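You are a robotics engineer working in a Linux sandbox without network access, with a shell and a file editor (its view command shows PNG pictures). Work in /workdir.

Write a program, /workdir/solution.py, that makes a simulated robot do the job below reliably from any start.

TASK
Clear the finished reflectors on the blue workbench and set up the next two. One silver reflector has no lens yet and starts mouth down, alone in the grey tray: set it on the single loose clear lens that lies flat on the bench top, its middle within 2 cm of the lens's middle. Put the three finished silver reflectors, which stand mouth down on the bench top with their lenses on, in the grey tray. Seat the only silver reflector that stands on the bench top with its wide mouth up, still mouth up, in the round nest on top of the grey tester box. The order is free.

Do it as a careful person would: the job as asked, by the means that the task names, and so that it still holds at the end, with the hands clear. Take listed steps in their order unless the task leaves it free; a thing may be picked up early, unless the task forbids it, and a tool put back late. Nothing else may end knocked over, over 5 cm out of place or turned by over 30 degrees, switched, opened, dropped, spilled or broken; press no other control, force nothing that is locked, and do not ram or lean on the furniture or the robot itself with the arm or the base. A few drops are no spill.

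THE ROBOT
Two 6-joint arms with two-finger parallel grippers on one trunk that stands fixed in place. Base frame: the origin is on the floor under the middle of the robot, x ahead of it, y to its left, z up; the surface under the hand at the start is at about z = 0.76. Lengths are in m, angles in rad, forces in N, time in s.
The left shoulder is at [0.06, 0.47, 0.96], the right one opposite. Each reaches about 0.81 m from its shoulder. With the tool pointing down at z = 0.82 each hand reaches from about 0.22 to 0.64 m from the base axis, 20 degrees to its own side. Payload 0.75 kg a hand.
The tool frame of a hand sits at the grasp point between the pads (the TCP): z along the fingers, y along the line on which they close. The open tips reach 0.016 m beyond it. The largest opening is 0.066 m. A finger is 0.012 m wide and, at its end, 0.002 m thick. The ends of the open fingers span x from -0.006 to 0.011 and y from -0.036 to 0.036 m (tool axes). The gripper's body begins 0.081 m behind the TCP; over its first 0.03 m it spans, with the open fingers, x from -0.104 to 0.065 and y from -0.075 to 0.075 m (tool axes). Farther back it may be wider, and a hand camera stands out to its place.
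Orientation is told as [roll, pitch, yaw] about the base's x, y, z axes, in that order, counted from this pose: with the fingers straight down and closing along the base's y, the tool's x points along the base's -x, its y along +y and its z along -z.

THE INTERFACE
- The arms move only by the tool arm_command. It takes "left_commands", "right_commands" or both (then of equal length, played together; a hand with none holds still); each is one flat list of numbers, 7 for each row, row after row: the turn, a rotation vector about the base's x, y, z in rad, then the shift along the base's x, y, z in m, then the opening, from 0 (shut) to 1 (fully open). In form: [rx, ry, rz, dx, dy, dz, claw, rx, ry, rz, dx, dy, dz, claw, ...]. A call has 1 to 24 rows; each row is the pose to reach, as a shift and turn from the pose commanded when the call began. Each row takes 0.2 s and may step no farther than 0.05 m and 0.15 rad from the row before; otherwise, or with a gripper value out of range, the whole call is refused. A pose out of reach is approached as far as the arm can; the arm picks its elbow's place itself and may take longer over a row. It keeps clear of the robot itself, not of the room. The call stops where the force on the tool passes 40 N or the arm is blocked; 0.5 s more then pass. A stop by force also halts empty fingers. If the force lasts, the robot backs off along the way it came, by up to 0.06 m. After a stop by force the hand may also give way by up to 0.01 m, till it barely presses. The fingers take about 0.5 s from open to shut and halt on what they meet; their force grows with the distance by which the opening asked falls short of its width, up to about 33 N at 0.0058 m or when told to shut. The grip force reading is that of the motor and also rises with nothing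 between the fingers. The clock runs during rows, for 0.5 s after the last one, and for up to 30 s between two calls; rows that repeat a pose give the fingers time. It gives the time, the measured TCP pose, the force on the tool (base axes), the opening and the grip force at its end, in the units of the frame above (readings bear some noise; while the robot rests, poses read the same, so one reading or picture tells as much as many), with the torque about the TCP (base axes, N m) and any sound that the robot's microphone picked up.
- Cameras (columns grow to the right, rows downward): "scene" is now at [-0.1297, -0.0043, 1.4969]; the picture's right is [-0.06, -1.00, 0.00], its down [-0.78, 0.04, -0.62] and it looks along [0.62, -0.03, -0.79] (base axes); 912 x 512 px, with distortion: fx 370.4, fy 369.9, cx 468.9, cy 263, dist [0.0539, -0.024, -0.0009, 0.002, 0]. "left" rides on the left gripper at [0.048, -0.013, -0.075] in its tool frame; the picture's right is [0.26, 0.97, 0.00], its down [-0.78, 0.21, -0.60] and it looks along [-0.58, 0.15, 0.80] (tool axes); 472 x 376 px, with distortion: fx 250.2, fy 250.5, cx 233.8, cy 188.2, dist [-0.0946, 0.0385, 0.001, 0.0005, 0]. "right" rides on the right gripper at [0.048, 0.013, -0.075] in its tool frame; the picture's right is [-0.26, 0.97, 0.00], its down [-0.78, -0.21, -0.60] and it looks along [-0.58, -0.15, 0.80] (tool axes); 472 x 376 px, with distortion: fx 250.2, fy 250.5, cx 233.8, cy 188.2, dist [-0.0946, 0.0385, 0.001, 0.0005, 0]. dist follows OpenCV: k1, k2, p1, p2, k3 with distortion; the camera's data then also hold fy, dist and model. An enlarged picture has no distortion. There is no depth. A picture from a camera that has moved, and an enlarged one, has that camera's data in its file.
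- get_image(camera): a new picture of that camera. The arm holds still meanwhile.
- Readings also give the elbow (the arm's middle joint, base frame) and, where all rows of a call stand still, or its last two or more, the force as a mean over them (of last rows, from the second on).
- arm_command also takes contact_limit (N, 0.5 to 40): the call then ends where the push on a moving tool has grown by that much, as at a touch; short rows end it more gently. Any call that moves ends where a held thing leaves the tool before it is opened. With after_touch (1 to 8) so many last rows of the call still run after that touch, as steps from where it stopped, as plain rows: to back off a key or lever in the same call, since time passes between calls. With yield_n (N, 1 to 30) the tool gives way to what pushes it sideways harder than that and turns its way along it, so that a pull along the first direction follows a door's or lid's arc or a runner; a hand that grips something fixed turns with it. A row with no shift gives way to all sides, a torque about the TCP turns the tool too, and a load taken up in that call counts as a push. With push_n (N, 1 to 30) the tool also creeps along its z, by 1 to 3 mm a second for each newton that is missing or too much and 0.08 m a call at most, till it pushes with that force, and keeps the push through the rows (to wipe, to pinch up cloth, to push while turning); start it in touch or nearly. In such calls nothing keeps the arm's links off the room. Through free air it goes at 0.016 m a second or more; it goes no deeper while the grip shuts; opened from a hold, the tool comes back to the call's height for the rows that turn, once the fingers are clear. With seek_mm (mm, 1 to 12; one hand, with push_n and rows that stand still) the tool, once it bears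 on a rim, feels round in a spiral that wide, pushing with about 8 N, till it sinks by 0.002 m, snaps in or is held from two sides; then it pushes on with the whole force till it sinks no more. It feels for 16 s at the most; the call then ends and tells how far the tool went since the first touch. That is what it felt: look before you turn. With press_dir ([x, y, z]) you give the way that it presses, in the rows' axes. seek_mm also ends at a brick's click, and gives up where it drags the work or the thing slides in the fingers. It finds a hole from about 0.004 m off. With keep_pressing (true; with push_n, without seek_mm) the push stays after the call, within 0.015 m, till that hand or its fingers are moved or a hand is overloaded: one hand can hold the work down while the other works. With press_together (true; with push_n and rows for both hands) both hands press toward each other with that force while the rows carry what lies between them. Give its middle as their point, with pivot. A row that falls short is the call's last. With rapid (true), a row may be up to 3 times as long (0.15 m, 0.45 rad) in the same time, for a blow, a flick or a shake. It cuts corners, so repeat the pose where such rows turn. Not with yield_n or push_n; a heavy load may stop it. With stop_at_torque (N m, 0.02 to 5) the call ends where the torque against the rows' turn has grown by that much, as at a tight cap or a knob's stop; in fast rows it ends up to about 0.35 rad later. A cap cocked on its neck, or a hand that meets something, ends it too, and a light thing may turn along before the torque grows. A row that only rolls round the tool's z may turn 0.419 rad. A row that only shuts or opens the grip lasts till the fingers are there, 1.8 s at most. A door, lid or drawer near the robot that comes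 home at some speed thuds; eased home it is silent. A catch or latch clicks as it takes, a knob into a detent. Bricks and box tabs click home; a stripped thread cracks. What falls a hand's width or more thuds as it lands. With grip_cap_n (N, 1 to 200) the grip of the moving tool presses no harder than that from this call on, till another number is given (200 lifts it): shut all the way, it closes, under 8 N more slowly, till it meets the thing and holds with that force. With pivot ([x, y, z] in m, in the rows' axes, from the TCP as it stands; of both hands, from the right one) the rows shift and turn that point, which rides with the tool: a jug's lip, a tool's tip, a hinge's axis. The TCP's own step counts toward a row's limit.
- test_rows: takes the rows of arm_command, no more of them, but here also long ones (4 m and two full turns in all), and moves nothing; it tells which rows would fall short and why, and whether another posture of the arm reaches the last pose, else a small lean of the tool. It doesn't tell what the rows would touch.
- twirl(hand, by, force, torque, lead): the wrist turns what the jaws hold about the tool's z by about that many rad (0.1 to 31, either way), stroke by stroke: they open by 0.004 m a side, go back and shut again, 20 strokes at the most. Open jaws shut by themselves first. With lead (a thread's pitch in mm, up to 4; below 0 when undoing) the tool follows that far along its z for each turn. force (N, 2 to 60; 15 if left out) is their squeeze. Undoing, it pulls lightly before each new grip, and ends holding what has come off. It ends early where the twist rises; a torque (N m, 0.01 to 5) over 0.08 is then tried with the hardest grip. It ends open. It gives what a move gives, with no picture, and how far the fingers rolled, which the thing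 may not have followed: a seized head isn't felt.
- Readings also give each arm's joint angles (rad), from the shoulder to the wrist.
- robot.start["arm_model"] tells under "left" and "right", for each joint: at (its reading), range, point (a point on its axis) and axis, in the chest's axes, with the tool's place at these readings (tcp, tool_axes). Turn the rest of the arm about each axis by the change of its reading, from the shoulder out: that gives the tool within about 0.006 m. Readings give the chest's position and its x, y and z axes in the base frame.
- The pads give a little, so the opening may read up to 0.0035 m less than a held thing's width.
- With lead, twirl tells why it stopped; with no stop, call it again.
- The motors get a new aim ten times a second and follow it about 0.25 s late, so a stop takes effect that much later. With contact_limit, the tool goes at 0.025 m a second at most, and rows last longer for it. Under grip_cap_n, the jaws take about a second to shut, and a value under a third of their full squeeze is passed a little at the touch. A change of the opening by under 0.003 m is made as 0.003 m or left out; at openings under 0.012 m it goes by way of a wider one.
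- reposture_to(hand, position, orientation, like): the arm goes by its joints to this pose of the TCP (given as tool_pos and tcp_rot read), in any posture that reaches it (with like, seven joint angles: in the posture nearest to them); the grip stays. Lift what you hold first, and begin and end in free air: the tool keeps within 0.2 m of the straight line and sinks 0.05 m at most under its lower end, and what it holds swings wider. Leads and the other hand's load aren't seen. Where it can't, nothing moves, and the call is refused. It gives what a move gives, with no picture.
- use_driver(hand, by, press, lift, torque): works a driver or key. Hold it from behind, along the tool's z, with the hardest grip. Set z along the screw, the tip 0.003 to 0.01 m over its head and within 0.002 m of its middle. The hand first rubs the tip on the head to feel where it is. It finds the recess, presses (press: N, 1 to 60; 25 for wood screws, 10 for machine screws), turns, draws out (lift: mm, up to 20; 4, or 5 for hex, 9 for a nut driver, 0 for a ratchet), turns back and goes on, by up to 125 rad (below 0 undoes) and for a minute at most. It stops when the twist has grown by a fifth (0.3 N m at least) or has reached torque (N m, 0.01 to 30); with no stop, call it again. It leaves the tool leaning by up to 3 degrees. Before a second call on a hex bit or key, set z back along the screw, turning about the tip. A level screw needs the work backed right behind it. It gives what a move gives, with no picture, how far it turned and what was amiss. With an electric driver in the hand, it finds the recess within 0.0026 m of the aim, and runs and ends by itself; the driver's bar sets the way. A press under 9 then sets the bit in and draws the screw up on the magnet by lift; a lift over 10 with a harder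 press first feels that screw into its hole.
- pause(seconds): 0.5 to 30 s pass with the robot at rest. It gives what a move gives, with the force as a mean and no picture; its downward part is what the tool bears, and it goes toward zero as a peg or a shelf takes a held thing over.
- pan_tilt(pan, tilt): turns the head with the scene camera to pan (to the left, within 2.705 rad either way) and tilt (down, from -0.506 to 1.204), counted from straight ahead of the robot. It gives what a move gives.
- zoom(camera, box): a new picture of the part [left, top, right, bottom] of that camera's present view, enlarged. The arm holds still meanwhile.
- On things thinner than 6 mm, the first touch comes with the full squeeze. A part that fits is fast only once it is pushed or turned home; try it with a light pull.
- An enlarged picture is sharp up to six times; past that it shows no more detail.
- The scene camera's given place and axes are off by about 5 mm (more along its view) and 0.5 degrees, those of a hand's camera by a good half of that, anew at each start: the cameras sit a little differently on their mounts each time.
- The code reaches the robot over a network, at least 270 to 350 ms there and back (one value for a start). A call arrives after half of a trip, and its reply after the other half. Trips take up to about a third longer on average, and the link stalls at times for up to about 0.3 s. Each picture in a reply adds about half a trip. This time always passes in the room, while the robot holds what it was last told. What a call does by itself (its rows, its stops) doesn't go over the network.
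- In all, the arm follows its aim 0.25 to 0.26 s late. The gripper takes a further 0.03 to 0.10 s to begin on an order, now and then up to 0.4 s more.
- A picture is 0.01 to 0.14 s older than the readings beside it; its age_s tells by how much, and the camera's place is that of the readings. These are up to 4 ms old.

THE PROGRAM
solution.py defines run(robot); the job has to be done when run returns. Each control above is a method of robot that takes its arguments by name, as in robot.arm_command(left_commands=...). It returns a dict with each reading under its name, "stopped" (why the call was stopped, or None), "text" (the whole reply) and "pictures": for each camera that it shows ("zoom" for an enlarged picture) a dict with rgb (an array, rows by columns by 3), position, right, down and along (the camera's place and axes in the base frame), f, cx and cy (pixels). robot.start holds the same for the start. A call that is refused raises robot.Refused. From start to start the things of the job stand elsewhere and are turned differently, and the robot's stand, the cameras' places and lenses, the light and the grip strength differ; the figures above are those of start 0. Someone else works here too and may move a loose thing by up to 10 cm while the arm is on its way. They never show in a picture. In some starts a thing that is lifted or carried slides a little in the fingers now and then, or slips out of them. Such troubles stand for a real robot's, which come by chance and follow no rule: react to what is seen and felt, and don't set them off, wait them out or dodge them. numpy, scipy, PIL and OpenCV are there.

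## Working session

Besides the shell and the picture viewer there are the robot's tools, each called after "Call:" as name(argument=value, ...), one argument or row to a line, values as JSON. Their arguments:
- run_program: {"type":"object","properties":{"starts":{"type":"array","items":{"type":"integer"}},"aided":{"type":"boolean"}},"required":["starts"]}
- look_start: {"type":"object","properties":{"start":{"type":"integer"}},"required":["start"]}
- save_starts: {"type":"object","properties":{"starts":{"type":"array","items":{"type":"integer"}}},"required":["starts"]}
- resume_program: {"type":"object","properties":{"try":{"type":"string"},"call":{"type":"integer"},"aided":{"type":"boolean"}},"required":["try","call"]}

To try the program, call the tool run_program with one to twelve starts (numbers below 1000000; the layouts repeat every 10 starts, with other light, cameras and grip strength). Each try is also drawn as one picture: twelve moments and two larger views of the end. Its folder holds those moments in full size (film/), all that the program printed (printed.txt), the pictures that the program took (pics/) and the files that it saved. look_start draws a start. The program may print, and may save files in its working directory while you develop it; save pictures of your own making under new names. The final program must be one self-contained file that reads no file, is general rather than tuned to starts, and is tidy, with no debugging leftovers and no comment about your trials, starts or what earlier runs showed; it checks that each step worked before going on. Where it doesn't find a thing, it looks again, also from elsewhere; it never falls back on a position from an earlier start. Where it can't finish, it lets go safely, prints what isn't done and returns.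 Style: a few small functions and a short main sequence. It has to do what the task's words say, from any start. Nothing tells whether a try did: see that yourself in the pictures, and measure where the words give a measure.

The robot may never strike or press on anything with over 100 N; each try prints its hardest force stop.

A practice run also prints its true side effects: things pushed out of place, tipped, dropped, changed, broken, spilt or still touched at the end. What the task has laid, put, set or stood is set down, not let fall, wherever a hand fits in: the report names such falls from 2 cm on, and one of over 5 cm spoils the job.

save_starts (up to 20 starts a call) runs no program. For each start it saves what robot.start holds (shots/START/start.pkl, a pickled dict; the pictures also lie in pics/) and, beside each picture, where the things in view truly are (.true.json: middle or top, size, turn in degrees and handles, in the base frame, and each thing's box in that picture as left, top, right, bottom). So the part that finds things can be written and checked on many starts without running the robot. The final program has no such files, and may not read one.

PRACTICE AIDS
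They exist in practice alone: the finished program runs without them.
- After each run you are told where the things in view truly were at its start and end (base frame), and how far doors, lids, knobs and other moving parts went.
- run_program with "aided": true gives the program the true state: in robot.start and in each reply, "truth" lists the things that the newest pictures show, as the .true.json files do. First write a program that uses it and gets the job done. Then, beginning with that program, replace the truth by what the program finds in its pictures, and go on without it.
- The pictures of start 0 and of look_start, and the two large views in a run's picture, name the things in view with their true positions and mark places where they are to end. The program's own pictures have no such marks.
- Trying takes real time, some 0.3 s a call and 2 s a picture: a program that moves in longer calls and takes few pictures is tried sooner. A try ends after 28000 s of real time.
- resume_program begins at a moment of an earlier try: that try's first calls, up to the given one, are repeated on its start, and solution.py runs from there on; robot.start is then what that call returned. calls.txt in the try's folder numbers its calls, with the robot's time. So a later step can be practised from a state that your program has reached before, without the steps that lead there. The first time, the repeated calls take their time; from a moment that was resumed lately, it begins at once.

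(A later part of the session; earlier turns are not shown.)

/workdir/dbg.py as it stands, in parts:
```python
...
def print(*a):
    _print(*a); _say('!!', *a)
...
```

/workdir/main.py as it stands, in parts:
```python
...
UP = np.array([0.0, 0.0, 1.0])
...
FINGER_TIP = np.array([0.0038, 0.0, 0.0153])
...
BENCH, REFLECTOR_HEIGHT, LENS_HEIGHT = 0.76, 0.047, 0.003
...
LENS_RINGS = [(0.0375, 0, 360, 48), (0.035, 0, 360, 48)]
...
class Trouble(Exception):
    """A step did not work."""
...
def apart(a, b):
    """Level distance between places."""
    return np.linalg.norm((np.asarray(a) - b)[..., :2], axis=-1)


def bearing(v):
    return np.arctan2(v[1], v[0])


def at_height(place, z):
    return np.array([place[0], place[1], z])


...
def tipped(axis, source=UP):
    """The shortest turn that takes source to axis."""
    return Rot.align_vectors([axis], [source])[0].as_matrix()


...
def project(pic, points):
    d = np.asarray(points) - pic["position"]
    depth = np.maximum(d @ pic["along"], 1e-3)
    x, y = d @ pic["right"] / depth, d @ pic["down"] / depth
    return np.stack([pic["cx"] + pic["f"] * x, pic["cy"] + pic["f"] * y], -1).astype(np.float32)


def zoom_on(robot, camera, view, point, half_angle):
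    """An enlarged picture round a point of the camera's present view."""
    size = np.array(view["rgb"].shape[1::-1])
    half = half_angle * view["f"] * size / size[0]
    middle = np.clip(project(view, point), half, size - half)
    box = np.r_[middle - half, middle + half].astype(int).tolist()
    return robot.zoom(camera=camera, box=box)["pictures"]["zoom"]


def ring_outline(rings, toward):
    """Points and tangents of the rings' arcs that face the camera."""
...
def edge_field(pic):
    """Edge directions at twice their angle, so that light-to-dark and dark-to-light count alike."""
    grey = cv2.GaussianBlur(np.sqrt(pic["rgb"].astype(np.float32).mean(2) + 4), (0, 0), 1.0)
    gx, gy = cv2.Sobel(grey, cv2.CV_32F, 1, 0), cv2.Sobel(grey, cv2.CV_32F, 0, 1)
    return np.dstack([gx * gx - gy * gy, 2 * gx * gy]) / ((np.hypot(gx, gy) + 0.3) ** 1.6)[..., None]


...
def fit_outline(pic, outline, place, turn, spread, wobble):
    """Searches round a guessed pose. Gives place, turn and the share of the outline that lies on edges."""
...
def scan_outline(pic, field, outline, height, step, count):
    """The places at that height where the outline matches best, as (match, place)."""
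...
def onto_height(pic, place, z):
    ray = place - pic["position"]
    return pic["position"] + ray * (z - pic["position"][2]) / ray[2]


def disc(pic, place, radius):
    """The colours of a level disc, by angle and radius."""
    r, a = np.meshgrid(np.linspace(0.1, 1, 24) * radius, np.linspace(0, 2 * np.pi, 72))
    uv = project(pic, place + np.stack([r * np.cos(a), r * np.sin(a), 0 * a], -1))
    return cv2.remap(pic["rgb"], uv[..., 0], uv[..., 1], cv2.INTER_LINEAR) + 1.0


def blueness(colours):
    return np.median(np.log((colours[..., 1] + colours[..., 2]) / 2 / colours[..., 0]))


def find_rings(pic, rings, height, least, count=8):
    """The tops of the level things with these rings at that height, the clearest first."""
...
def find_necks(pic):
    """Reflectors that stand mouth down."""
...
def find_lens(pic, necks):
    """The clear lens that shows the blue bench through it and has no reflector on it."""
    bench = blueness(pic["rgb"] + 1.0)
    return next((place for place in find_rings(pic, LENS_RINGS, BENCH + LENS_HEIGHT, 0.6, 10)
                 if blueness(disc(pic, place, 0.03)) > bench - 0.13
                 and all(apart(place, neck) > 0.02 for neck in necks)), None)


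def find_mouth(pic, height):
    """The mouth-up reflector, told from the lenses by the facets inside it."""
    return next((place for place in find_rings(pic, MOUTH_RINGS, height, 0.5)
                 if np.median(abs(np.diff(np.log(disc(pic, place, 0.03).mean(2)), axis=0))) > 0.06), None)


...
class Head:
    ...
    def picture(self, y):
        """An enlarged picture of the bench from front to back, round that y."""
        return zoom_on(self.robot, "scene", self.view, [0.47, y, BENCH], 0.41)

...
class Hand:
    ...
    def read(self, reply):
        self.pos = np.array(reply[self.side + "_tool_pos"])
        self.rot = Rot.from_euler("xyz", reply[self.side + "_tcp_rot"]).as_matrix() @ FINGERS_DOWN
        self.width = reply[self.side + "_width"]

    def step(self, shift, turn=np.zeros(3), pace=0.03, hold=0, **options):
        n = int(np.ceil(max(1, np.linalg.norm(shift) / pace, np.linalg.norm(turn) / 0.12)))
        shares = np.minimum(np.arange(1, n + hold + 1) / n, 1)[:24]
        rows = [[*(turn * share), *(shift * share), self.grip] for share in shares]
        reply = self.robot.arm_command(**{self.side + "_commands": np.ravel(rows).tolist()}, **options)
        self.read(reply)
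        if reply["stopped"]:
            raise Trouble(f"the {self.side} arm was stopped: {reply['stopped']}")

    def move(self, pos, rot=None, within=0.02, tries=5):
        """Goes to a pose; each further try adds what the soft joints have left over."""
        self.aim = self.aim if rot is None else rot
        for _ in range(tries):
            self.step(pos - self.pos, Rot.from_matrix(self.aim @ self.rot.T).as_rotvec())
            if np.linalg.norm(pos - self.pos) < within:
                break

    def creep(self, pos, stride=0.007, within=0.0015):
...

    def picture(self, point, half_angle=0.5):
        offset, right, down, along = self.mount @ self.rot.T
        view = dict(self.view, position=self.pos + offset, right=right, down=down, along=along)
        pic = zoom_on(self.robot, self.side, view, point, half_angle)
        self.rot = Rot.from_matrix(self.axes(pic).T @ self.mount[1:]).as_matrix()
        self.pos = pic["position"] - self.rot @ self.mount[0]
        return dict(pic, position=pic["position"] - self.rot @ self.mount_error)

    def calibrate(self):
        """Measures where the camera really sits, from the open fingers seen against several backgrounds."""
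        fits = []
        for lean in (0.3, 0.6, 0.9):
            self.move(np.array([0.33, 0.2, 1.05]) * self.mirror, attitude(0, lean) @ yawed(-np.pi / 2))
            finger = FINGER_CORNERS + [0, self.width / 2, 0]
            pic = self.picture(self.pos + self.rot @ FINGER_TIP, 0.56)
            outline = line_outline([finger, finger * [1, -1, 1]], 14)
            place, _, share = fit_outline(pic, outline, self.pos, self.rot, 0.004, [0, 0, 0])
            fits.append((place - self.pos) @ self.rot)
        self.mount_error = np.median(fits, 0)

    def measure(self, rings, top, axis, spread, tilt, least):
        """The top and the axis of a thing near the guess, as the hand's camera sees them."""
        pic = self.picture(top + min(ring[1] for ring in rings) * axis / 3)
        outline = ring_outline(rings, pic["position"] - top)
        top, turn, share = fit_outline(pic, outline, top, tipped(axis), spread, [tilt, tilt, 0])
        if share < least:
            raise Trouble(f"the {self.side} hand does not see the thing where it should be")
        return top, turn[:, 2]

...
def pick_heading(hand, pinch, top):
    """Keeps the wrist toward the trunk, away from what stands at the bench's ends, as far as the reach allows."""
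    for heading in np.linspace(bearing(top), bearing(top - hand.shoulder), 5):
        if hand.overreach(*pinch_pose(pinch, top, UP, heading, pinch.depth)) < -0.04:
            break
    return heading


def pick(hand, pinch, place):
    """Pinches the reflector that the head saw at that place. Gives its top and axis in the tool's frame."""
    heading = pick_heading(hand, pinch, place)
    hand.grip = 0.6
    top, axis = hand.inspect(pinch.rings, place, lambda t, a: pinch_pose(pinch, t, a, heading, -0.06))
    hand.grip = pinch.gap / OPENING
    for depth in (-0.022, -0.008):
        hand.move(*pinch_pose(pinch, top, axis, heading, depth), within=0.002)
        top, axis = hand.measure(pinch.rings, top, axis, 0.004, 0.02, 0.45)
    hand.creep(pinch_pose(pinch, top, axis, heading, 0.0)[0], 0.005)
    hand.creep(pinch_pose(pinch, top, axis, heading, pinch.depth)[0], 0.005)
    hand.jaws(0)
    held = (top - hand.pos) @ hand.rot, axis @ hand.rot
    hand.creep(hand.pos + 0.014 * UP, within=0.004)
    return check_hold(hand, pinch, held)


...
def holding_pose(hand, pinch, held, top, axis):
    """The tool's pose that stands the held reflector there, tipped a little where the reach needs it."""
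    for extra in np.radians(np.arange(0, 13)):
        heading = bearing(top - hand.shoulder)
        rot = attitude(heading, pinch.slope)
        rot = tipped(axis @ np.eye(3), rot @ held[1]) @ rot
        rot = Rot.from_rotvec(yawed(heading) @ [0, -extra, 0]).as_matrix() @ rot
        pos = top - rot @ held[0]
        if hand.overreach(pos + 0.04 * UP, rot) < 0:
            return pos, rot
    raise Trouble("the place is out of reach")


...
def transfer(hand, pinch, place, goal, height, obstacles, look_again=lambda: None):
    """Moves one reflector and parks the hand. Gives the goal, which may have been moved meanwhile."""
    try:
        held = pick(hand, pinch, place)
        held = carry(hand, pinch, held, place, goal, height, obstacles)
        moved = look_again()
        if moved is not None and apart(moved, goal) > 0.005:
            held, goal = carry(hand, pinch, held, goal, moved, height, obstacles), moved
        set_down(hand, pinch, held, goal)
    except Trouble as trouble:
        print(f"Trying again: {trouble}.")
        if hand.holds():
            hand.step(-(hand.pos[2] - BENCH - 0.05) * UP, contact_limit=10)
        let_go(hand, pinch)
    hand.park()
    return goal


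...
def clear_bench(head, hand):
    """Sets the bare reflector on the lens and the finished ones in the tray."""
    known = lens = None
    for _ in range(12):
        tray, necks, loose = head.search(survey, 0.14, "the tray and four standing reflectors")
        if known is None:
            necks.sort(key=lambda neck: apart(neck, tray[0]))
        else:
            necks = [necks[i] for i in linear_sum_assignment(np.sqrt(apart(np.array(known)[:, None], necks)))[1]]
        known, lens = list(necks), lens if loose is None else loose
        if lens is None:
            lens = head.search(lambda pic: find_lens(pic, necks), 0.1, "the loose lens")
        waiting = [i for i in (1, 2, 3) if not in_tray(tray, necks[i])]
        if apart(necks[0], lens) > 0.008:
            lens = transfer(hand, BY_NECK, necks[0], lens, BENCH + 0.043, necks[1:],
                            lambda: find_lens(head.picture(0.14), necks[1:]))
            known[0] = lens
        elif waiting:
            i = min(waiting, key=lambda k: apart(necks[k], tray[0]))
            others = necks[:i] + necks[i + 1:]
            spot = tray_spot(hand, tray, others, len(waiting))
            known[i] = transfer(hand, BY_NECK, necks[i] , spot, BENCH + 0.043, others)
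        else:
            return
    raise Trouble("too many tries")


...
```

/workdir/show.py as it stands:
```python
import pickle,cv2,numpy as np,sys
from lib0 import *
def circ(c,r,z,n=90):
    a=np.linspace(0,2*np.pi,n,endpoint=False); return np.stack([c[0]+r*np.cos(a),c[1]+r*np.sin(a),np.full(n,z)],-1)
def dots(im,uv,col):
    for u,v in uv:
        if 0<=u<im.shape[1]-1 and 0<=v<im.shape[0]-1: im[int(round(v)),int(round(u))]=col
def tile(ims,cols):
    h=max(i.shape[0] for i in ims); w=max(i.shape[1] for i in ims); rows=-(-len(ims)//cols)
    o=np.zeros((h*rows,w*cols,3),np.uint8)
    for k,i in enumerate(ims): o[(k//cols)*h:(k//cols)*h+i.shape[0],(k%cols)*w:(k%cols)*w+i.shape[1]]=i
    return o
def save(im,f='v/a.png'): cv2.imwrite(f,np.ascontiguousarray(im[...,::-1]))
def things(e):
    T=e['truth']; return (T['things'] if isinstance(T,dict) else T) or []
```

View /workdir/v/a.png

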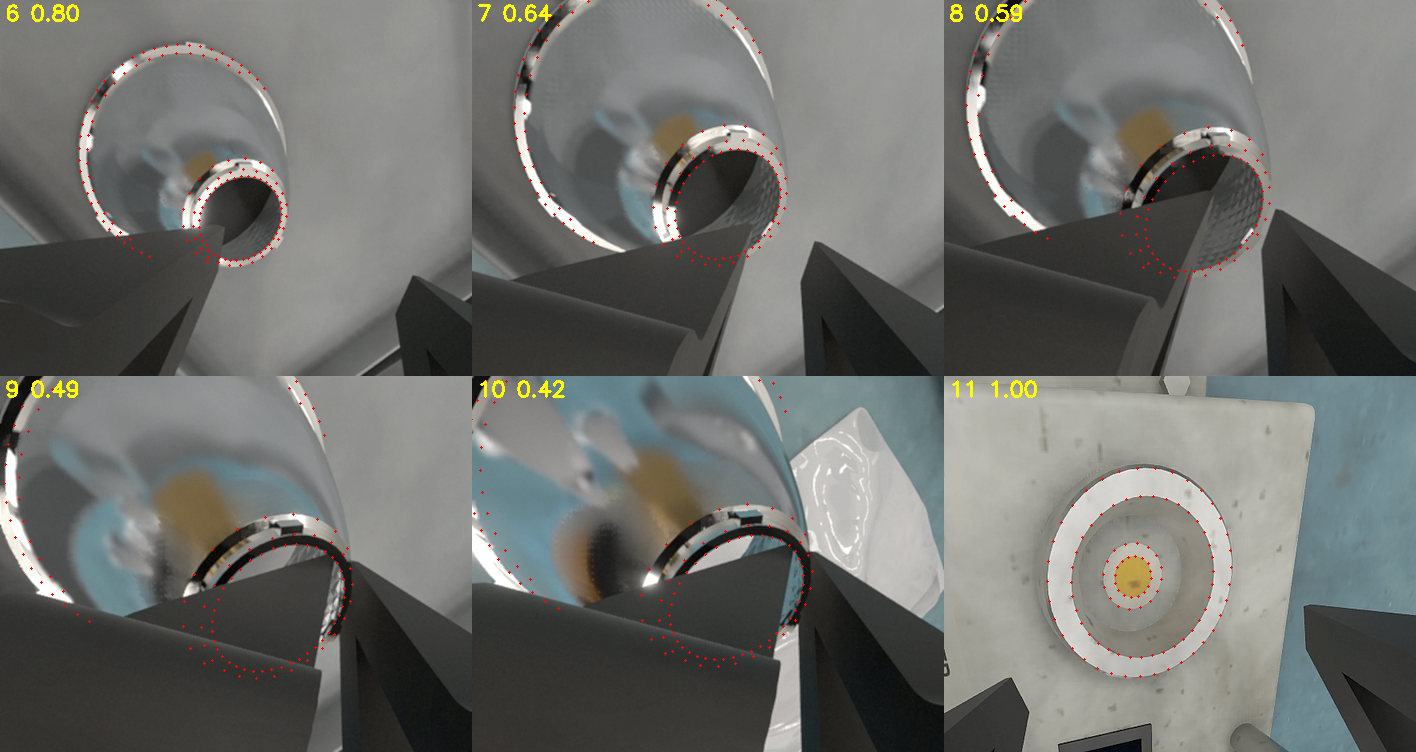

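```bash
cd /workdir && python - <<'EOF'
s=open('main.py').read()
def rep(a,b,n=1):
    global s
    assert s.count(a)==n,(a,s.count(a))
    s=s.replace(a,b)
rep('''def zoom_on(robot, camera, view, point, half_angle):
    """An enlarged picture round a point of the camera's present view."""
    size = np.array(view["rgb"].shape[1::-1])
    half = half_angle * view["f"] * size / size[0]
    middle = np.clip(project(view, point), half, size - half)
''','''def zoom_on(robot, camera, view, points, margin):
    """An enlarged picture of these points of the camera's present view, with a margin (an angle) round them."""
    size, uv = np.array(view["rgb"].shape[1::-1]), project(view, np.atleast_2d(points))
    half = size * min(0.499, ((np.ptp(uv, axis=0) / 2 + margin * view["f"]) / size).max())
    middle = np.clip((uv.min(0) + uv.max(0)) / 2, half, size - half)
''')
rep('''[0.47, y, BENCH], 0.41)''','''[0.47, y, BENCH], 0.231)''')
rep('''    def picture(self, point, half_angle=0.5):''','''    def picture(self, points, margin):''')
rep('''zoom_on(self.robot, self.side, view, point, half_angle)''','''zoom_on(self.robot, self.side, view, points, margin)''')
rep('''self.rot @ FINGER_TIP, 0.56)''','''self.rot @ FINGER_TIP, 0.45)''')
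rep('''        pic = self.picture(top + min(ring[1] for ring in rings) * axis / 3)
        outline = ring_outline(rings, pic["position"] - top)
''','''        outline = ring_outline(rings, self.pos + self.rot @ self.mount[0] - top)
        pic = self.picture(top + outline[0] @ tipped(axis).T, 0.03 + 12 * spread)
''')
rep('''def blueness(colours):
    return np.median(np.log((colours[..., 1] + colours[..., 2]) / 2 / colours[..., 0]))
''','''def blueness(colours):
    return np.log((colours[..., 1] + colours[..., 2]) / 2 / colours[..., 0])
''')
rep('''    bench = blueness(pic["rgb"] + 1.0)
    return next((place for place in find_rings(pic, LENS_RINGS, BENCH + LENS_HEIGHT, 0.6, 10)
                 if blueness(disc(pic, place, 0.03)) > bench - 0.13
                 and all(apart(place, neck) > 0.02 for neck in necks)), None)
''','''    bench = np.percentile(blueness(cv2.blur(pic["rgb"], (5, 5)) + 1.0), 80)
    return next((place for place in find_rings(pic, LENS_RINGS, BENCH + LENS_HEIGHT, 0.45, 12)
                 if np.percentile(blueness(disc(pic, place, 0.033)), 75) > bench - 0.2
                 and all(apart(place, neck) > 0.012 for neck in necks)), None)
''')
rep('''        self.read(reply)
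        if reply["stopped"]:
            raise Trouble(f"the {self.side} arm was stopped: {reply['stopped']}")
''','''        self.read(reply)
        return reply["stopped"]
''')
rep('''            self.step(pos - self.pos, Rot.from_matrix(self.aim @ self.rot.T).as_rotvec())
            if np.linalg.norm(pos - self.pos) < within:
                break
''','''            if self.step(pos - self.pos, Rot.from_matrix(self.aim @ self.rot.T).as_rotvec()):
                raise Trouble(f"the {self.side} arm has met something")
            if np.linalg.norm(pos - self.pos) < within:
                return
        if np.linalg.norm(pos - self.pos) > within + 0.008:
            raise Trouble(f"the {self.side} arm does not get to its place")
''')
rep('''def pick(hand, pinch, place):
    """Pinches the reflector that the head saw at that place. Gives its top and axis in the tool's frame."""
    heading = pick_heading(hand, pinch, place)
''','''def pick(hand, pinch, place):
    """Pinches the reflector that the head saw at that place. Gives its top and axis in the tool's frame."""
    heading = pick_heading(hand, pinch, place)
''')
rep('''    """Keeps the wrist toward the trunk, away from what stands at the bench's ends, as far as the reach allows."""
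    for heading in np.linspace(bearing(top), bearing(top - hand.shoulder), 5):
''','''    """Straight from the shoulder; the left wrist keeps toward the trunk and off the carton if its reach allows."""
    straight = bearing(top - hand.shoulder)
    for heading in np.linspace(max(bearing(top), straight), straight, 5):
''')
rep('''tipped(axis @ np.eye(3), rot @ held[1])''','''tipped(axis, rot @ held[1])''')
rep('''            hand.step(-(hand.pos[2] - BENCH - 0.05) * UP, contact_limit=10)
''','''            hand.step(-(hand.pos[2] - BENCH - 0.04) * UP, contact_limit=12)
''')
rep('''                            lambda: find_lens(head.picture(0.14), necks[1:]))
''','''                            lambda: find_lens_under_hand(head.picture(0.14), necks[1:], at_height(lens, BENCH + 0.043)))
''')
rep('''def find_mouth(pic, height):''','''def find_lens_under_hand(pic, necks, held_rim):
    return find_lens(pic, [*necks, onto_height(pic, held_rim, BENCH)])


def find_mouth(pic, height):''')
open('main.py','w').write(s)
EOF
cat > t8.py <<'EOF'
import pickle,time,numpy as np,cv2, main as M
def cands(pic,necks):
    bench = np.percentile(M.blueness(cv2.blur(pic["rgb"], (5, 5)) + 1.0), 80); out=[]
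    for m,guess in M.scan_outline(pic,M.edge_field(pic),M.ring_outline(M.LENS_RINGS,-pic['along']),.763,.003,12):
        p,_,sh=M.fit_outline(pic,M.ring_outline(M.LENS_RINGS,pic['position']-guess),guess,np.eye(3),.002,[.005,.005,0]); p=M.onto_height(pic,p,.763)
        if sh>.33 and all(M.apart(p,n)>.012 for n in necks): out.append('(%.2f,%.2f s%.2f b%.2f)'%(p[0],p[1],sh,np.percentile(M.blueness(M.disc(pic,p,.033)),75)-bench))
    return ' '.join(out)
if __name__=='__main__':
  for s in range(0,10):
    log=pickle.load(open(f'runs/004_start{s}/log.pkl','rb')); pic=log['zl']['pic']
    print(s,cands(pic,M.find_necks(pic)))
  SC,_=pickle.load(open('runs/007_start0/scenes.pkl','rb'))
  print(cands(SC[1],M.find_necks(SC[0])))
EOF
python t8.py
```

```text
0 (0.61,-0.15 s1.00 b-0.30) (0.70,-0.15 s1.00 b-0.30) (0.43,0.06 s0.99 b-0.17) (0.41,-0.08 s0.57 b-0.31) (0.27,0.41 s0.43 b0.18) (0.34,0.42 s0.33 b0.06) (0.59,-0.04 s0.42 b-0.29) (0.29,0.31 s0.34 b0.00)
1 (0.59,-0.14 s1.00 b-0.30) (0.68,-0.14 s1.00 b-0.30) (0.46,0.09 s0.94 b-0.14) (0.40,-0.09 s0.69 b-0.32) (0.28,0.31 s0.36 b0.01) (0.28,0.40 s0.38 b0.05) (0.58,-0.03 s0.44 b-0.29) (0.33,0.42 s0.34 b0.05)
2 (0.60,-0.15 s1.00 b-0.30) (0.69,-0.15 s1.00 b-0.30) (0.34,0.07 s0.97 b-0.17) (0.40,-0.09 s0.70 b-0.31) (0.58,-0.04 s0.44 b-0.28) (0.28,0.02 s0.35 b0.02) (0.77,0.50 s0.40 b-0.87)
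3 (0.69,-0.16 s0.99 b-0.33) (0.60,-0.16 s0.97 b-0.33) (0.43,0.05 s0.96 b-0.16) (0.40,-0.11 s0.59 b-0.34) (0.59,-0.05 s0.41 b-0.31) (0.49,0.02 s0.43 b-0.05)
4 (0.59,-0.15 s1.00 b-0.33) (0.68,-0.15 s1.00 b-0.33) (0.44,0.06 s0.95 b-0.15) (0.40,-0.08 s0.52 b-0.35) (0.57,-0.04 s0.42 b-0.30) (0.28,0.31 s0.34 b0.01)
5 (0.59,-0.15 s1.00 b-0.32) (0.68,-0.15 s0.99 b-0.32) (0.46,0.08 s0.90 b-0.13) (0.38,-0.09 s0.61 b-0.32) (0.57,-0.04 s0.41 b-0.30) (0.50,0.46 s0.33 b-0.77)
6 (0.58,-0.16 s1.00 b-0.31) (0.67,-0.16 s1.00 b-0.31) (0.44,0.05 s1.00 b-0.12) (0.39,-0.09 s0.56 b-0.26) (0.78,0.49 s0.49 b-0.85) (0.27,0.22 s0.36 b0.02) (0.32,0.41 s0.35 b0.07) (0.57,-0.05 s0.46 b-0.29)
7 (0.58,-0.16 s1.00 b-0.30) (0.67,-0.16 s1.00 b-0.30) (0.45,0.08 s0.95 b-0.14) (0.39,-0.09 s0.60 b-0.29) (0.77,0.49 s0.44 b-0.87) (0.27,0.29 s0.34 b0.00) (0.57,-0.05 s0.44 b-0.29)
8 (0.60,-0.15 s1.00 b-0.31) (0.69,-0.16 s1.00 b-0.31) (0.46,0.06 s0.95 b-0.14) (0.40,-0.09 s0.59 b-0.32) (0.34,0.40 s0.33 b0.05) (0.58,-0.04 s0.43 b-0.29) (0.27,0.40 s0.43 b0.18)
9 (0.59,-0.15 s1.00 b-0.31) (0.68,-0.16 s1.00 b-0.32) (0.39,0.06 s1.00 b-0.16) (0.39,-0.09 s0.63 b-0.34) (0.28,0.23 s0.35 b0.00) (0.79,0.50 s0.48 b-0.88) (0.58,-0.04 s0.44 b-0.29) (0.28,0.39 s0.38 b0.05)
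(0.61,-0.15 s1.00 b-0.29) (0.70,-0.15 s1.00 b-0.29) (0.43,0.06 s0.62 b-0.20) (0.45,0.06 s0.61 b-0.32) (0.56,0.25 s0.49 b-0.31) (0.53,0.19 s0.44 b0.01) (0.41,-0.08 s0.54 b-0.30) (0.70,0.17 s0.45 b-0.27) (0.51,0.16 s0.43 b-0.04)
```

```bash
cd /workdir && sed -i 's/BENCH + LENS_HEIGHT, 0.45, 12)/BENCH + LENS_HEIGHT, 0.55, 12)/; s/75) > bench - 0.2$/75) > bench - 0.23/' main.py && grep -n "bench - 0" main.py && cat main.py dbg.py > solution.py && python -c "import solution"
```

```text
206:                 if np.percentile(blueness(disc(pic, place, 0.033)), 75) > bench - 0.23
```

Call:
run_program(
  starts=[0,1],
)

```text
start 0: the program ran to its end; ended at 552 s after 404 calls; force stops 1, the hardest at 48 N; side effects: lens was pushed out of place; picture: runs/008_start0/film.png
truly, at the start (base frame, m): reflector middle [0.578, 0.067, 0.787], turned -61.0 degrees; unbagged clear lens middle [0.415, 0.052, 0.761], turned -88.0 degrees; finished reflector middle [0.385, 0.165, 0.786], turned -90.0 degrees; grey work tray top [0.62, 0.07, 0.764], turned -88.0 degrees; finished reflector middle [0.45, 0.255, 0.786], turned -50.0 degrees; finished reflector middle [0.345, 0.265, 0.786], turned -10.0 degrees; reflector middle [0.407, -0.267, 0.783], turned -97.0 degrees; tester nest top [0.59, -0.305, 0.805], turned -90.0 degrees; clear lens middle [0.385, 0.165, 0.761], turned -90.0 degrees; clear lens middle [0.345, 0.265, 0.761], turned -10.0 degrees; clear lens middle [0.45, 0.255, 0.761], turned -50.0 degrees; right flap of the packing carton middle [0.566, 0.36, 0.905], turned to 30.0 degrees (shut -90.0, open 120.0); front flap of the packing carton middle [0.397, 0.448, 0.899], turned to 35.0 degrees (shut -90.0, open 120.0); bagged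 clear lens middle [0.391, -0.095, 0.774], turned -5.0 degrees; bagged clear lens middle [0.388, -0.096, 0.772], turned -22.0 degrees; bagged clear lens middle [0.386, -0.093, 0.769], turned -39.0 degrees
truly, at the end (base frame, m): reflector middle [0.35, 0.246, 0.803], turned -2.0 degrees; unbagged clear lens middle [0.375, 0.123, 0.761], turned -90.0 degrees; finished reflector middle [0.38, 0.197, 0.786], turned -109.0 degrees; grey work tray top [0.62, 0.07, 0.764], turned -88.0 degrees; finished reflector middle [0.45, 0.255, 0.786], turned -50.0 degrees; finished reflector middle [0.335, 0.275, 0.786], turned -10.0 degrees; reflector middle [0.591, -0.306, 0.828], turned -107.0 degrees; tester nest top [0.59, -0.305, 0.805], turned -90.0 degrees; front flap of the packing carton middle [0.397, 0.448, 0.899], turned to 35.0 degrees (shut -90.0, open 120.0); rubber stamp middle [0.335, -0.495, 0.799], turned -90.0 degrees; felt polishing stick middle [0.29, 0.437, 0.77], turned -88.0 degrees; ink pad middle [0.405, -0.395, 0.768], turned -90.0 degrees; count button middle [0.408, -0.562, 0.799], slid to -0.0 (shut 0.0, open 0.003); clear lens middle [0.335, 0.275, 0.761], turned -10.0 degrees; right flap of the packing carton middle [0.566, 0.36, 0.905], turned to 30.0 degrees (shut -90.0, open 120.0); sponge middle [0.325, 0.57, 0.771]
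truly, parts that move: right flap of the packing carton turns from -90 (shut) to 120 (open) degrees: 30 at the start, 30 to 30 on the way, 30 at the end; front flap of the packing carton turns from -90 (shut) to 120 (open) degrees: 35 at the start, 35 to 35 on the way, 35 at the end; count button slides from 0 (shut) to 3 (open) mm: -0 at the start, -0 to -0 on the way, -0 at the end; power switch turns from -12 (shut) to 12 (open) degrees: -12 at the start, -12 to -12 on the way, -12 at the end; sensor arm turns from 0 (shut) to 120 (open) degrees: 120 at the start, 120 to 120 on the way, 120 at the end; test button slides from 0 (shut) to 3 (open) mm: -0 at the start, -0 to -0 on the way, -0 at the end
Trying again: the left arm has met something.
Not done: Sets the bare reflector on the lens and the finished ones in the tray. (cannot find the tray and four standing reflectors)

start 1: the program ran to its end; ended at 383 s after 297 calls; force stops 0; side effects: none; picture: runs/008_start1/film.png
truly, at the start (base frame, m): reflector middle [0.578, 0.067, 0.787], turned -61.0 degrees; unbagged clear lens middle [0.465, 0.085, 0.761], turned -90.0 degrees; finished reflector middle [0.385, 0.165, 0.786], turned -90.0 degrees; grey work tray top [0.62, 0.07, 0.764], turned -88.0 degrees; finished reflector middle [0.45, 0.255, 0.786], turned -50.0 degrees; finished reflector middle [0.345, 0.265, 0.786], turned -10.0 degrees; reflector middle [0.424, -0.249, 0.783], turned -76.0 degrees; tester nest top [0.59, -0.305, 0.805], turned -90.0 degrees; clear lens middle [0.385, 0.165, 0.761], turned -90.0 degrees; clear lens middle [0.345, 0.265, 0.761], turned -10.0 degrees; clear lens middle [0.45, 0.255, 0.761], turned -50.0 degrees; bagged clear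 lens middle [0.391, -0.095, 0.774], turned -5.0 degrees; bagged clear lens middle [0.388, -0.096, 0.772], turned -22.0 degrees; front flap of the packing carton middle [0.397, 0.449, 0.899], turned to 35.0 degrees (shut -90.0, open 120.0); bagged clear lens middle [0.386, -0.093, 0.769], turned -39.0 degrees; bagged clear lens middle [0.383, -0.095, 0.767], turned -56.0 degrees
truly, at the end (base frame, m): reflector middle [0.457, 0.091, 0.786], turned -71.0 degrees; unbagged clear lens middle [0.465, 0.088, 0.761], turned -91.0 degrees; finished reflector middle [0.561, 0.073, 0.79], turned -156.0 degrees; grey work tray top [0.616, 0.071, 0.764], turned -88.0 degrees; finished reflector middle [0.646, 0.162, 0.79], turned -103.0 degrees; finished reflector middle [0.56, 0.161, 0.79], turned -76.0 degrees; reflector middle [0.588, -0.305, 0.828], turned -95.0 degrees; tester nest top [0.59, -0.305, 0.805], turned -90.0 degrees; front flap of the packing carton middle [0.397, 0.449, 0.899], turned to 35.0 degrees (shut -90.0, open 120.0); rubber stamp middle [0.335, -0.495, 0.799], turned -90.0 degrees; felt polishing stick middle [0.29, 0.437, 0.77], turned -88.0 degrees; ink pad middle [0.405, -0.395, 0.768], turned -90.0 degrees; count button middle [0.408, -0.562, 0.799], slid to -0.0 (shut 0.0, open 0.003); right flap of the packing carton middle [0.565, 0.36, 0.905], turned to 30.0 degrees (shut -90.0, open 120.0); sponge middle [0.325, 0.57, 0.771]; left flap of the packing carton middle [0.535, 0.576, 0.907], turned to 25.0 degrees (shut -90.0, open 120.0)
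truly, parts that move: front flap of the packing carton turns from -90 (shut) to 120 (open) degrees: 35 at the start, 35 to 35 on the way, 35 at the end; right flap of the packing carton turns from -90 (shut) to 120 (open) degrees: 30 at the start, 30 to 30 on the way, 30 at the end; count button slides from 0 (shut) to 3 (open) mm: -0 at the start, -0 to -0 on the way, -0 at the end; reset button slides from 0 (shut) to 3 (open) mm: -0 at the start, -0 to -0 on the way, -0 at the end; left flap of the packing carton turns from -90 (shut) to 120 (open) degrees: 25 at the start, 25 to 25 on the way, 25 at the end; power switch turns from -12 (shut) to 12 (open) degrees: -12 at the start, -12 to -12 on the way, -12 at the end; test button slides from 0 (shut) to 3 (open) mm: -0 at the start, -0 to -0 on the way, -0 at the end; sensor arm turns from 0 (shut) to 120 (open) degrees: 120 at the start, 120 to 120 on the way, 120 at the end
```

```bash
cd /workdir && cat runs/008_start0/dbg.txt | cut -c1-200 | sed -n 8,70p; ls runs/008_start0 runs/008_start0/film
```

```text
calibrate -1.8 0.6 0.7
picture scene#0 call 17
survey tray 631.1 71.7 yaw 1.8 necks ['394.9 168.6', '354.6 269.0', '460.6 259.1', '591.5 70.2'] lens 425.3 55.3
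   fit#6 share 0.79 d -12.8 -5.8 6.7 axis [-0.8  1.1]
inspect at 591.5 70.2 810.0 offset -12.8 -5.8 6.7
   fit#7 share 0.80 d 0.0 0.8 0.3 axis [-1.   1.5]
   fit#8 share 0.73 d 0.1 0.9 -0.3 axis [-1.   1.4]
creep call 27 at 578.8 60.5 829.3 err 1.2 0.1 0.7 w 13.1 f [-19.0, 15.2, 3.3]
creep call 30 at 585.2 56.7 822.8 err 0.3 -0.3 -0.3 w 13.1 f [-20.2, 14.2, 3.0]
jaws call 31 at 586.0 56.5 824.0 w 3.2 f [-17.1, 12.9, 2.4]
creep call 36 at 588.5 54.6 843.7 err -2.5 1.9 -5.7 w 3.2 f [26.3, -20.3, -3.6]
   fit#9 share 0.71 d 2.7 -2.8 1.9 axis [ 0.4 -0.9]
check_hold edge -0.6 0.5 -7.9 axis [-1.7  3.5] w 3.2
creep call 39 at 589.2 55.4 859.5 err -0.6 -1.3 2.8 w 3.2 f [-2.3, 3.0, -8.5]
   fit#10 share 0.71 d -1.2 -0.9 0.4 axis [-0.8  1.9]
check_hold edge -0.5 0.5 -8.2 axis [-1.6  3.7] w 3.2
picture scene#1 call 44
creep call 53 at 414.9 40.9 826.7 err 0.4 0.6 -0.1 w 3.2 f [3.2, -3.5, 5.3]
jaws call 57 at 415.5 40.1 822.3 w 12.4 f [-1.4, 3.4, 1.7]
creep call 61 at 404.4 53.9 836.1 err 1.0 -1.2 1.6 w 13.1 f [10.1, -14.9, -4.8]
transfer call 64 591.5 70.2 810.0 -> 425.3 55.3 763.0
picture scene#2 call 65
survey tray 631.1 71.7 yaw 1.9 necks ['410.8 65.2', '394.9 168.6', '354.6 268.9', '460.6 259.1'] lens None
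   fit#11 share 0.83 d -5.3 -3.0 -10.0 axis [2.5 1.1]
inspect at 410.8 65.2 810.0 offset -18.1 -8.8 -3.3
   fit#12 share 0.80 d 2.2 1.5 1.4 axis [2.2 1.3]
   fit#13 share 0.74 d -0.1 0.8 0.4 axis [1.9 1.5]
creep call 81 at 400.9 56.1 820.4 err -0.4 -0.1 1.2 w 12.2 f [-3.7, 6.4, 3.5]
creep call 83 at 406.3 57.1 814.0 err 0.5 -0.2 -0.3 w 12.2 f [-8.2, 11.3, 3.8]
jaws call 84 at 408.0 57.0 814.6 w 3.5 f [-10.1, 17.3, 2.3]
creep call 88 at 408.2 59.1 828.4 err -0.2 -2.1 0.2 w 3.5 f [4.5, -9.4, -6.6]
   fit#14 share 0.71 d 4.4 -1.1 3.4 axis [5.9 1.6]
check_hold edge -1.0 0.7 -8.9 axis [-0.5  3.6] w 3.5
creep call 91 at 408.1 57.5 850.0 err 0.5 0.9 0.8 w 3.5 f [-0.6, 3.5, -9.0]
   fit#15 share 0.72 d 0.3 -0.5 0.6 axis [4.4 1.8]
check_hold edge -1.0 0.6 -8.8 axis [-0.4  4.2] w 3.5
picture scene#3 call 95
creep call 96 at 412.0 39.1 853.5 err -1.7 -1.9 -1.9 w 3.5 f [11.3, -10.6, -2.5]
   fit#16 share 0.68 d -0.4 0.2 0.3 axis [2.4 1.3]
check_hold edge -0.9 0.7 -9.0 axis [-0.4  4.2] w 3.5
creep call 108 at 401.5 50.4 819.7 err -2.2 1.4 -4.2 w 3.5 f [-12.0, 12.9, 13.9]
   TEXT call 112 ["left hand out of reach, approached as far as the arm can: row 1 (row 1: the arm can't take that pose from this posture; short by 0.0 m and 0.052 rad)"]
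jaws call 112 at 403.9 48.9 820.6 w 12.6 f [-0.8, 1.2, 1.5]
creep call 117 at 393.9 65.2 833.7 err 0.7 -3.6 2.8 w 13.3 f [4.4, -5.6, -6.5]
transfer call 120 410.8 65.2 810.0 -> 414.1 68.7 763.0
picture scene#4 call 121
survey tray 631.1 71.7 yaw 1.8 necks ['394.9 168.7', '398.7 76.3', '354.6 268.9', '460.6 259.1'] lens None
   fit#17 share 0.87 d 0.4 -0.3 0.1 axis [2.4 1.4]
inspect at 398.7 76.3 810.0 offset -17.7 -9.1 -3.2
   fit#18 share 0.79 d 1.1 1.8 1.2 axis [2.2 1.4]
   fit#19 share 0.76 d 0.2 0.6 0.2 axis [2.2 1.3]
creep call 131 at 387.8 67.0 819.9 err 0.2 0.1 1.3 w 12.4 f [-8.0, 11.4, 4.2]
creep call 135 at 396.2 65.5 816.9 err -1.9 2.7 -3.6 w 12.2 f [1.7, -6.8, 9.8]
jaws call 136 at 396.9 67.1 815.1 w 3.0 f [-4.2, 3.5, 7.9]
creep call 141 at 398.4 65.2 830.1 err -1.5 1.9 -1.0 w 3.0 f [10.5, -18.7, -4.7]
   fit#20 share 0.76 d 6.1 -0.8 0.9 axis [3.8 2.2]
check_hold edge -0.2 0.4 -7.3 axis [-0.3  2. ] w 3.0
creep call 144 at 399.4 64.8 851.8 err -0.8 0.3 0.9 w 3.0 f [-1.1, 2.2, -9.4]
   fit#21 share 0.77 d -0.5 -0.6 0.5 axis [4.2 2.2]
check_hold edge -0.3 0.4 -7.4 axis [-0.2  2.1] w 3.0
picture scene#5 call 148
creep call 149 at 400.0 53.1 853.8 err -2.1 -2.4 -0.6 w 3.0 f [8.5, -8.5, -4.7]
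   fit#22 share 0.74 d -0.1 -0.2 0.1 axis [2.5 1.4]
runs/008_start0:
calls.txt
dbg.txt
film
film.png
log.pkl
pics
printed.txt
scenes.pkl
solution.py

runs/008_start0/film:
00_0s.png
01_23s.png
02_60s.png
03_82s.png
04_109s.png
05_154s.png
06_194s.png
07_271s.png
08_335s.png
09_415s.png
10_500s.png
11_552s.png
```

View /workdir/runs/008_start0/film.png

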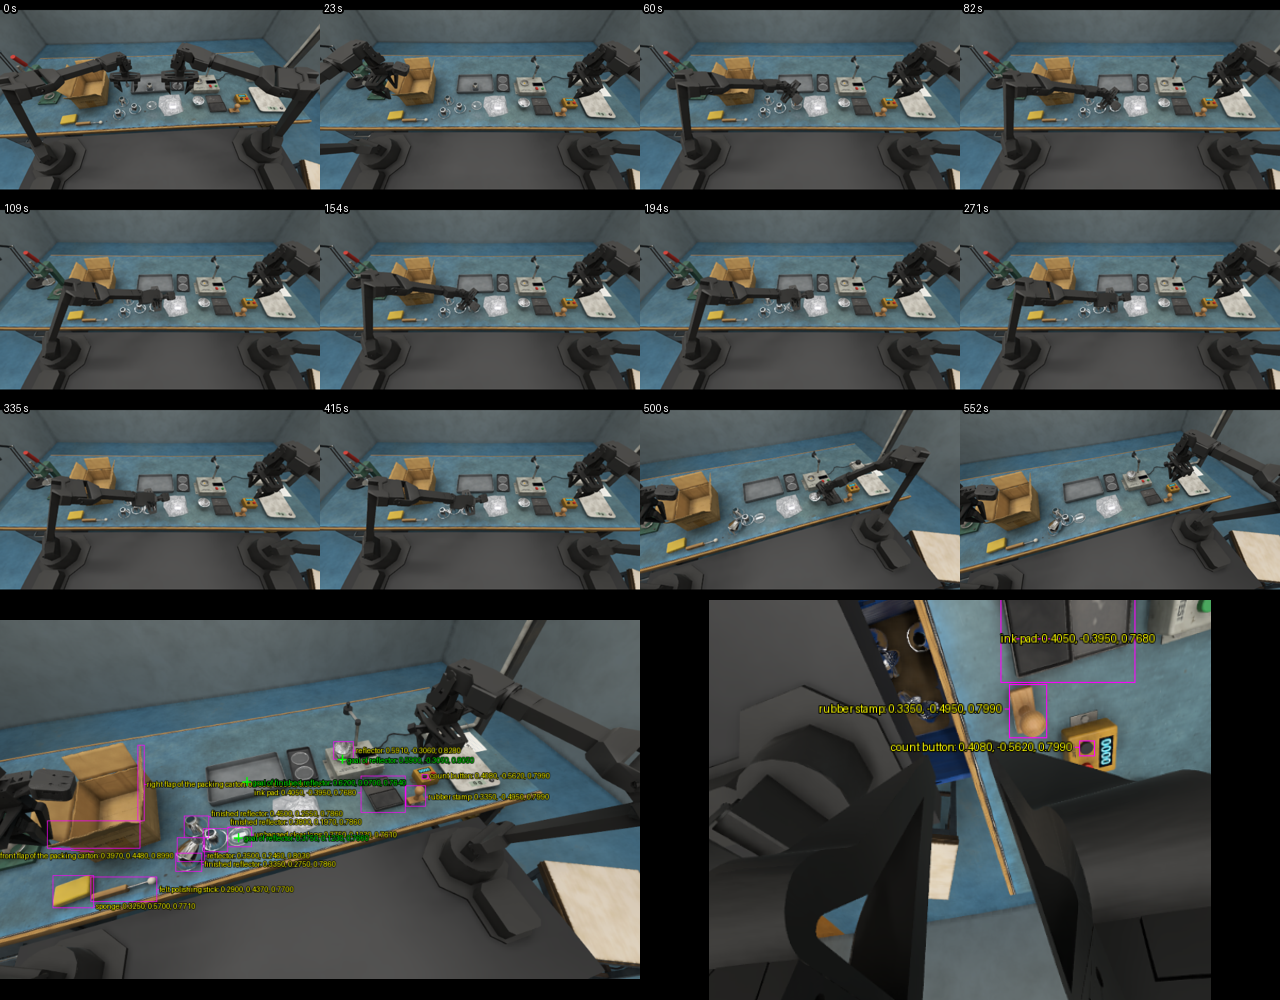

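```bash
cd /workdir && cat > st.py <<'EOF'
import pickle,sys,numpy as np
SC,ST=pickle.load(open(sys.argv[1]+'/scenes.pkl','rb'))
a,b=int(sys.argv[2]),int(sys.argv[3])
for r in ST:
    if a<=r[0]<=b: print(r[0],r[1][0],'%.1f'%r[2],np.round(r[3]*1e3,1),'w%.1f'%(r[4]*1e3),r[5],r[6] if len(sys.argv)>4 else '')
EOF
python st.py runs/008_start0 45 64 j; python - <<'EOF'
import pickle,numpy as np,cv2,main as M
from show import tile,save
SC,ST=pickle.load(open('/workdir/runs/008_start0/scenes.pkl','rb'))
ims=[]
for k in (0,1,2,3,4,5):
    pic=SC[k]; c=M.project(pic,np.array([0.415,0.065,0.78])).astype(int)
    ims.append(cv2.resize(pic['rgb'][c[1]-75:c[1]+75,c[0]-100:c[0]+100],None,fx=2.2,fy=2.2,interpolation=cv2.INTER_CUBIC))
save(tile(ims,3))
EOF
grep -E "survey|transfer|!!|inspect" runs/008_start1/dbg.txt | cut -c1-200
```

```text
45 l 64.3 [413.9  43.8 864.5] w3.2 [2.0, -0.7, -6.4] [0.873, 0.48, 0.0, 1.702, 0.051, 0.333, -1.607]
46 l 65.4 [413.1  43.  865.1] w3.2 [-4.8, 4.7, -7.6] [0.871, 0.48, 0.0, 1.698, 0.068, 0.34, -1.63]
47 l 66.5 [414.9  42.1 867.2] w3.2 [-4.5, 6.1, -3.4] [0.871, 0.48, 0.0, 1.693, 0.056, 0.342, -1.611]
48 l 67.6 [416.3  40.4 869. ] w3.2 [-0.3, 0.2, 0.4] [0.871, 0.48, 0.0, 1.693, 0.054, 0.326, -1.609]
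49 l 68.7 [416.8  37.2 865.4] w3.2 [2.5, -3.9, 6.0] [0.871, 0.49, 0.0, 1.695, 0.089, 0.302, -1.649]
50 l 69.8 [415.   40.7 847.9] w3.2 [2.9, -4.0, 6.1] [0.871, 0.518, 0.0, 1.705, 0.086, 0.284, -1.642]
51 l 70.9 [416.1  42.5 839. ] w3.2 [3.0, -3.4, 6.1] [0.871, 0.536, 0.0, 1.709, 0.056, 0.267, -1.611]
52 l 72.0 [415.1  42.5 832.7] w3.2 [0.6, -2.3, 5.3] [0.871, 0.548, 0.0, 1.71, 0.072, 0.26, -1.623]
53 l 73.2 [414.9  40.9 826.7] w3.2 [3.2, -3.5, 5.3] [0.871, 0.562, 0.0, 1.712, 0.101, 0.239, -1.663]
54 l 74.3 [414.4  41.1 823.7] w3.2 [2.3, -4.1, 5.5] [0.871, 0.567, 0.0, 1.717, 0.117, 0.223, -1.679]
55 l 75.5 [414.6  41.  821.8] w3.2 [-1.7, 0.3, 7.8] [0.871, 0.571, 0.0, 1.717, 0.119, 0.22, -1.682]
56 l 76.5 [415.5  40.1 821.7] w3.2 [-1.2, -1.3, 9.4] [0.871, 0.574, 0.0, 1.717, 0.12, 0.209, -1.681]
57 l 78.9 [415.5  40.1 822.3] w12.4 [-1.4, 3.4, 1.7] [0.873, 0.572, 0.0, 1.717, 0.101, 0.209, -1.658]
58 l 80.0 [414.9  40.5 822.2] w12.2 [5.8, -6.8, 2.1] [0.873, 0.572, 0.0, 1.717, 0.101, 0.216, -1.656]
59 l 81.1 [408.3  47.7 822. ] w12.6 [9.4, -12.6, -2.5] [0.873, 0.552, 0.0, 1.745, 0.101, 0.229, -1.656]
60 l 82.2 [405.3  53.3 822. ] w13.1 [10.1, -12.3, -8.7] [0.871, 0.539, 0.0, 1.761, 0.079, 0.246, -1.641]
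61 l 83.3 [404.4  53.9 836.1] w13.1 [10.1, -14.9, -4.8] [0.871, 0.503, 0.0, 1.782, 0.101, 0.234, -1.66]
62 l 84.6 [392.4  68.9 872.5] w13.1 [10.7, -12.0, -6.6] [0.869, 0.375, 0.0, 1.855, 0.091, 0.276, -1.649]
63 l 86.5 [347.2 127.1 985.2] w13.1 [9.2, -11.9, -0.7] [0.859, -0.028, 0.0, 1.998, 0.063, 0.529, -1.625]
64 l 89.5 [ 269.8  400.2 1066. ] w13.1 [0.9, -1.4, -9.3] [0.333, -0.456, 0.0, 1.991, -0.012, 1.606, -1.246]
survey tray 617.7 75.7 yaw 1.6 necks ['387.0 171.8', '348.1 272.0', '452.4 261.7', '579.1 73.6'] lens 464.9 93.3
inspect at 579.1 73.6 810.0 offset -1.0 -9.7 6.5
transfer call 75 579.1 73.6 810.0 -> 464.9 93.3 763.0
survey tray 617.9 75.7 yaw 1.6 necks ['387.0 171.8', '348.1 272.0', '458.5 97.4', '452.4 261.7'] lens None
inspect at 452.4 261.7 810.0 offset -9.5 -11.8 -2.3
transfer call 130 452.4 261.7 810.0 -> 658.5 164.8 764.0
survey tray 615.6 76.5 yaw 1.7 necks ['387.0 171.8', '348.1 272.0', '458.5 97.4', '651.9 168.7'] lens None
inspect at 387.0 171.8 810.0 offset -9.9 -11.9 -2.7
transfer call 189 387.0 171.8 810.0 -> 572.6 75.2 764.0
survey tray 614.1 76.6 yaw 1.6 necks ['348.1 272.0', '458.6 97.4', '650.7 168.8', '566.0 80.0'] lens None
inspect at 348.1 272.0 810.0 offset -11.6 -12.3 -3.7
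transfer call 236 348.1 272.0 810.0 -> 568.7 163.4 764.0
survey tray 613.7 76.8 yaw 1.7 necks ['458.6 97.4', '650.4 168.8', '565.5 79.9', '564.9 168.4'] lens None
inspect at 585.5 -294.6 817.0 offset 1.5 -15.3 -9.3
inspect at 422.6 -239.2 807.0 offset -1.7 -16.9 -8.5
transfer call 296 422.6 -239.2 807.0 -> 585.5 -294.6 805.0
```

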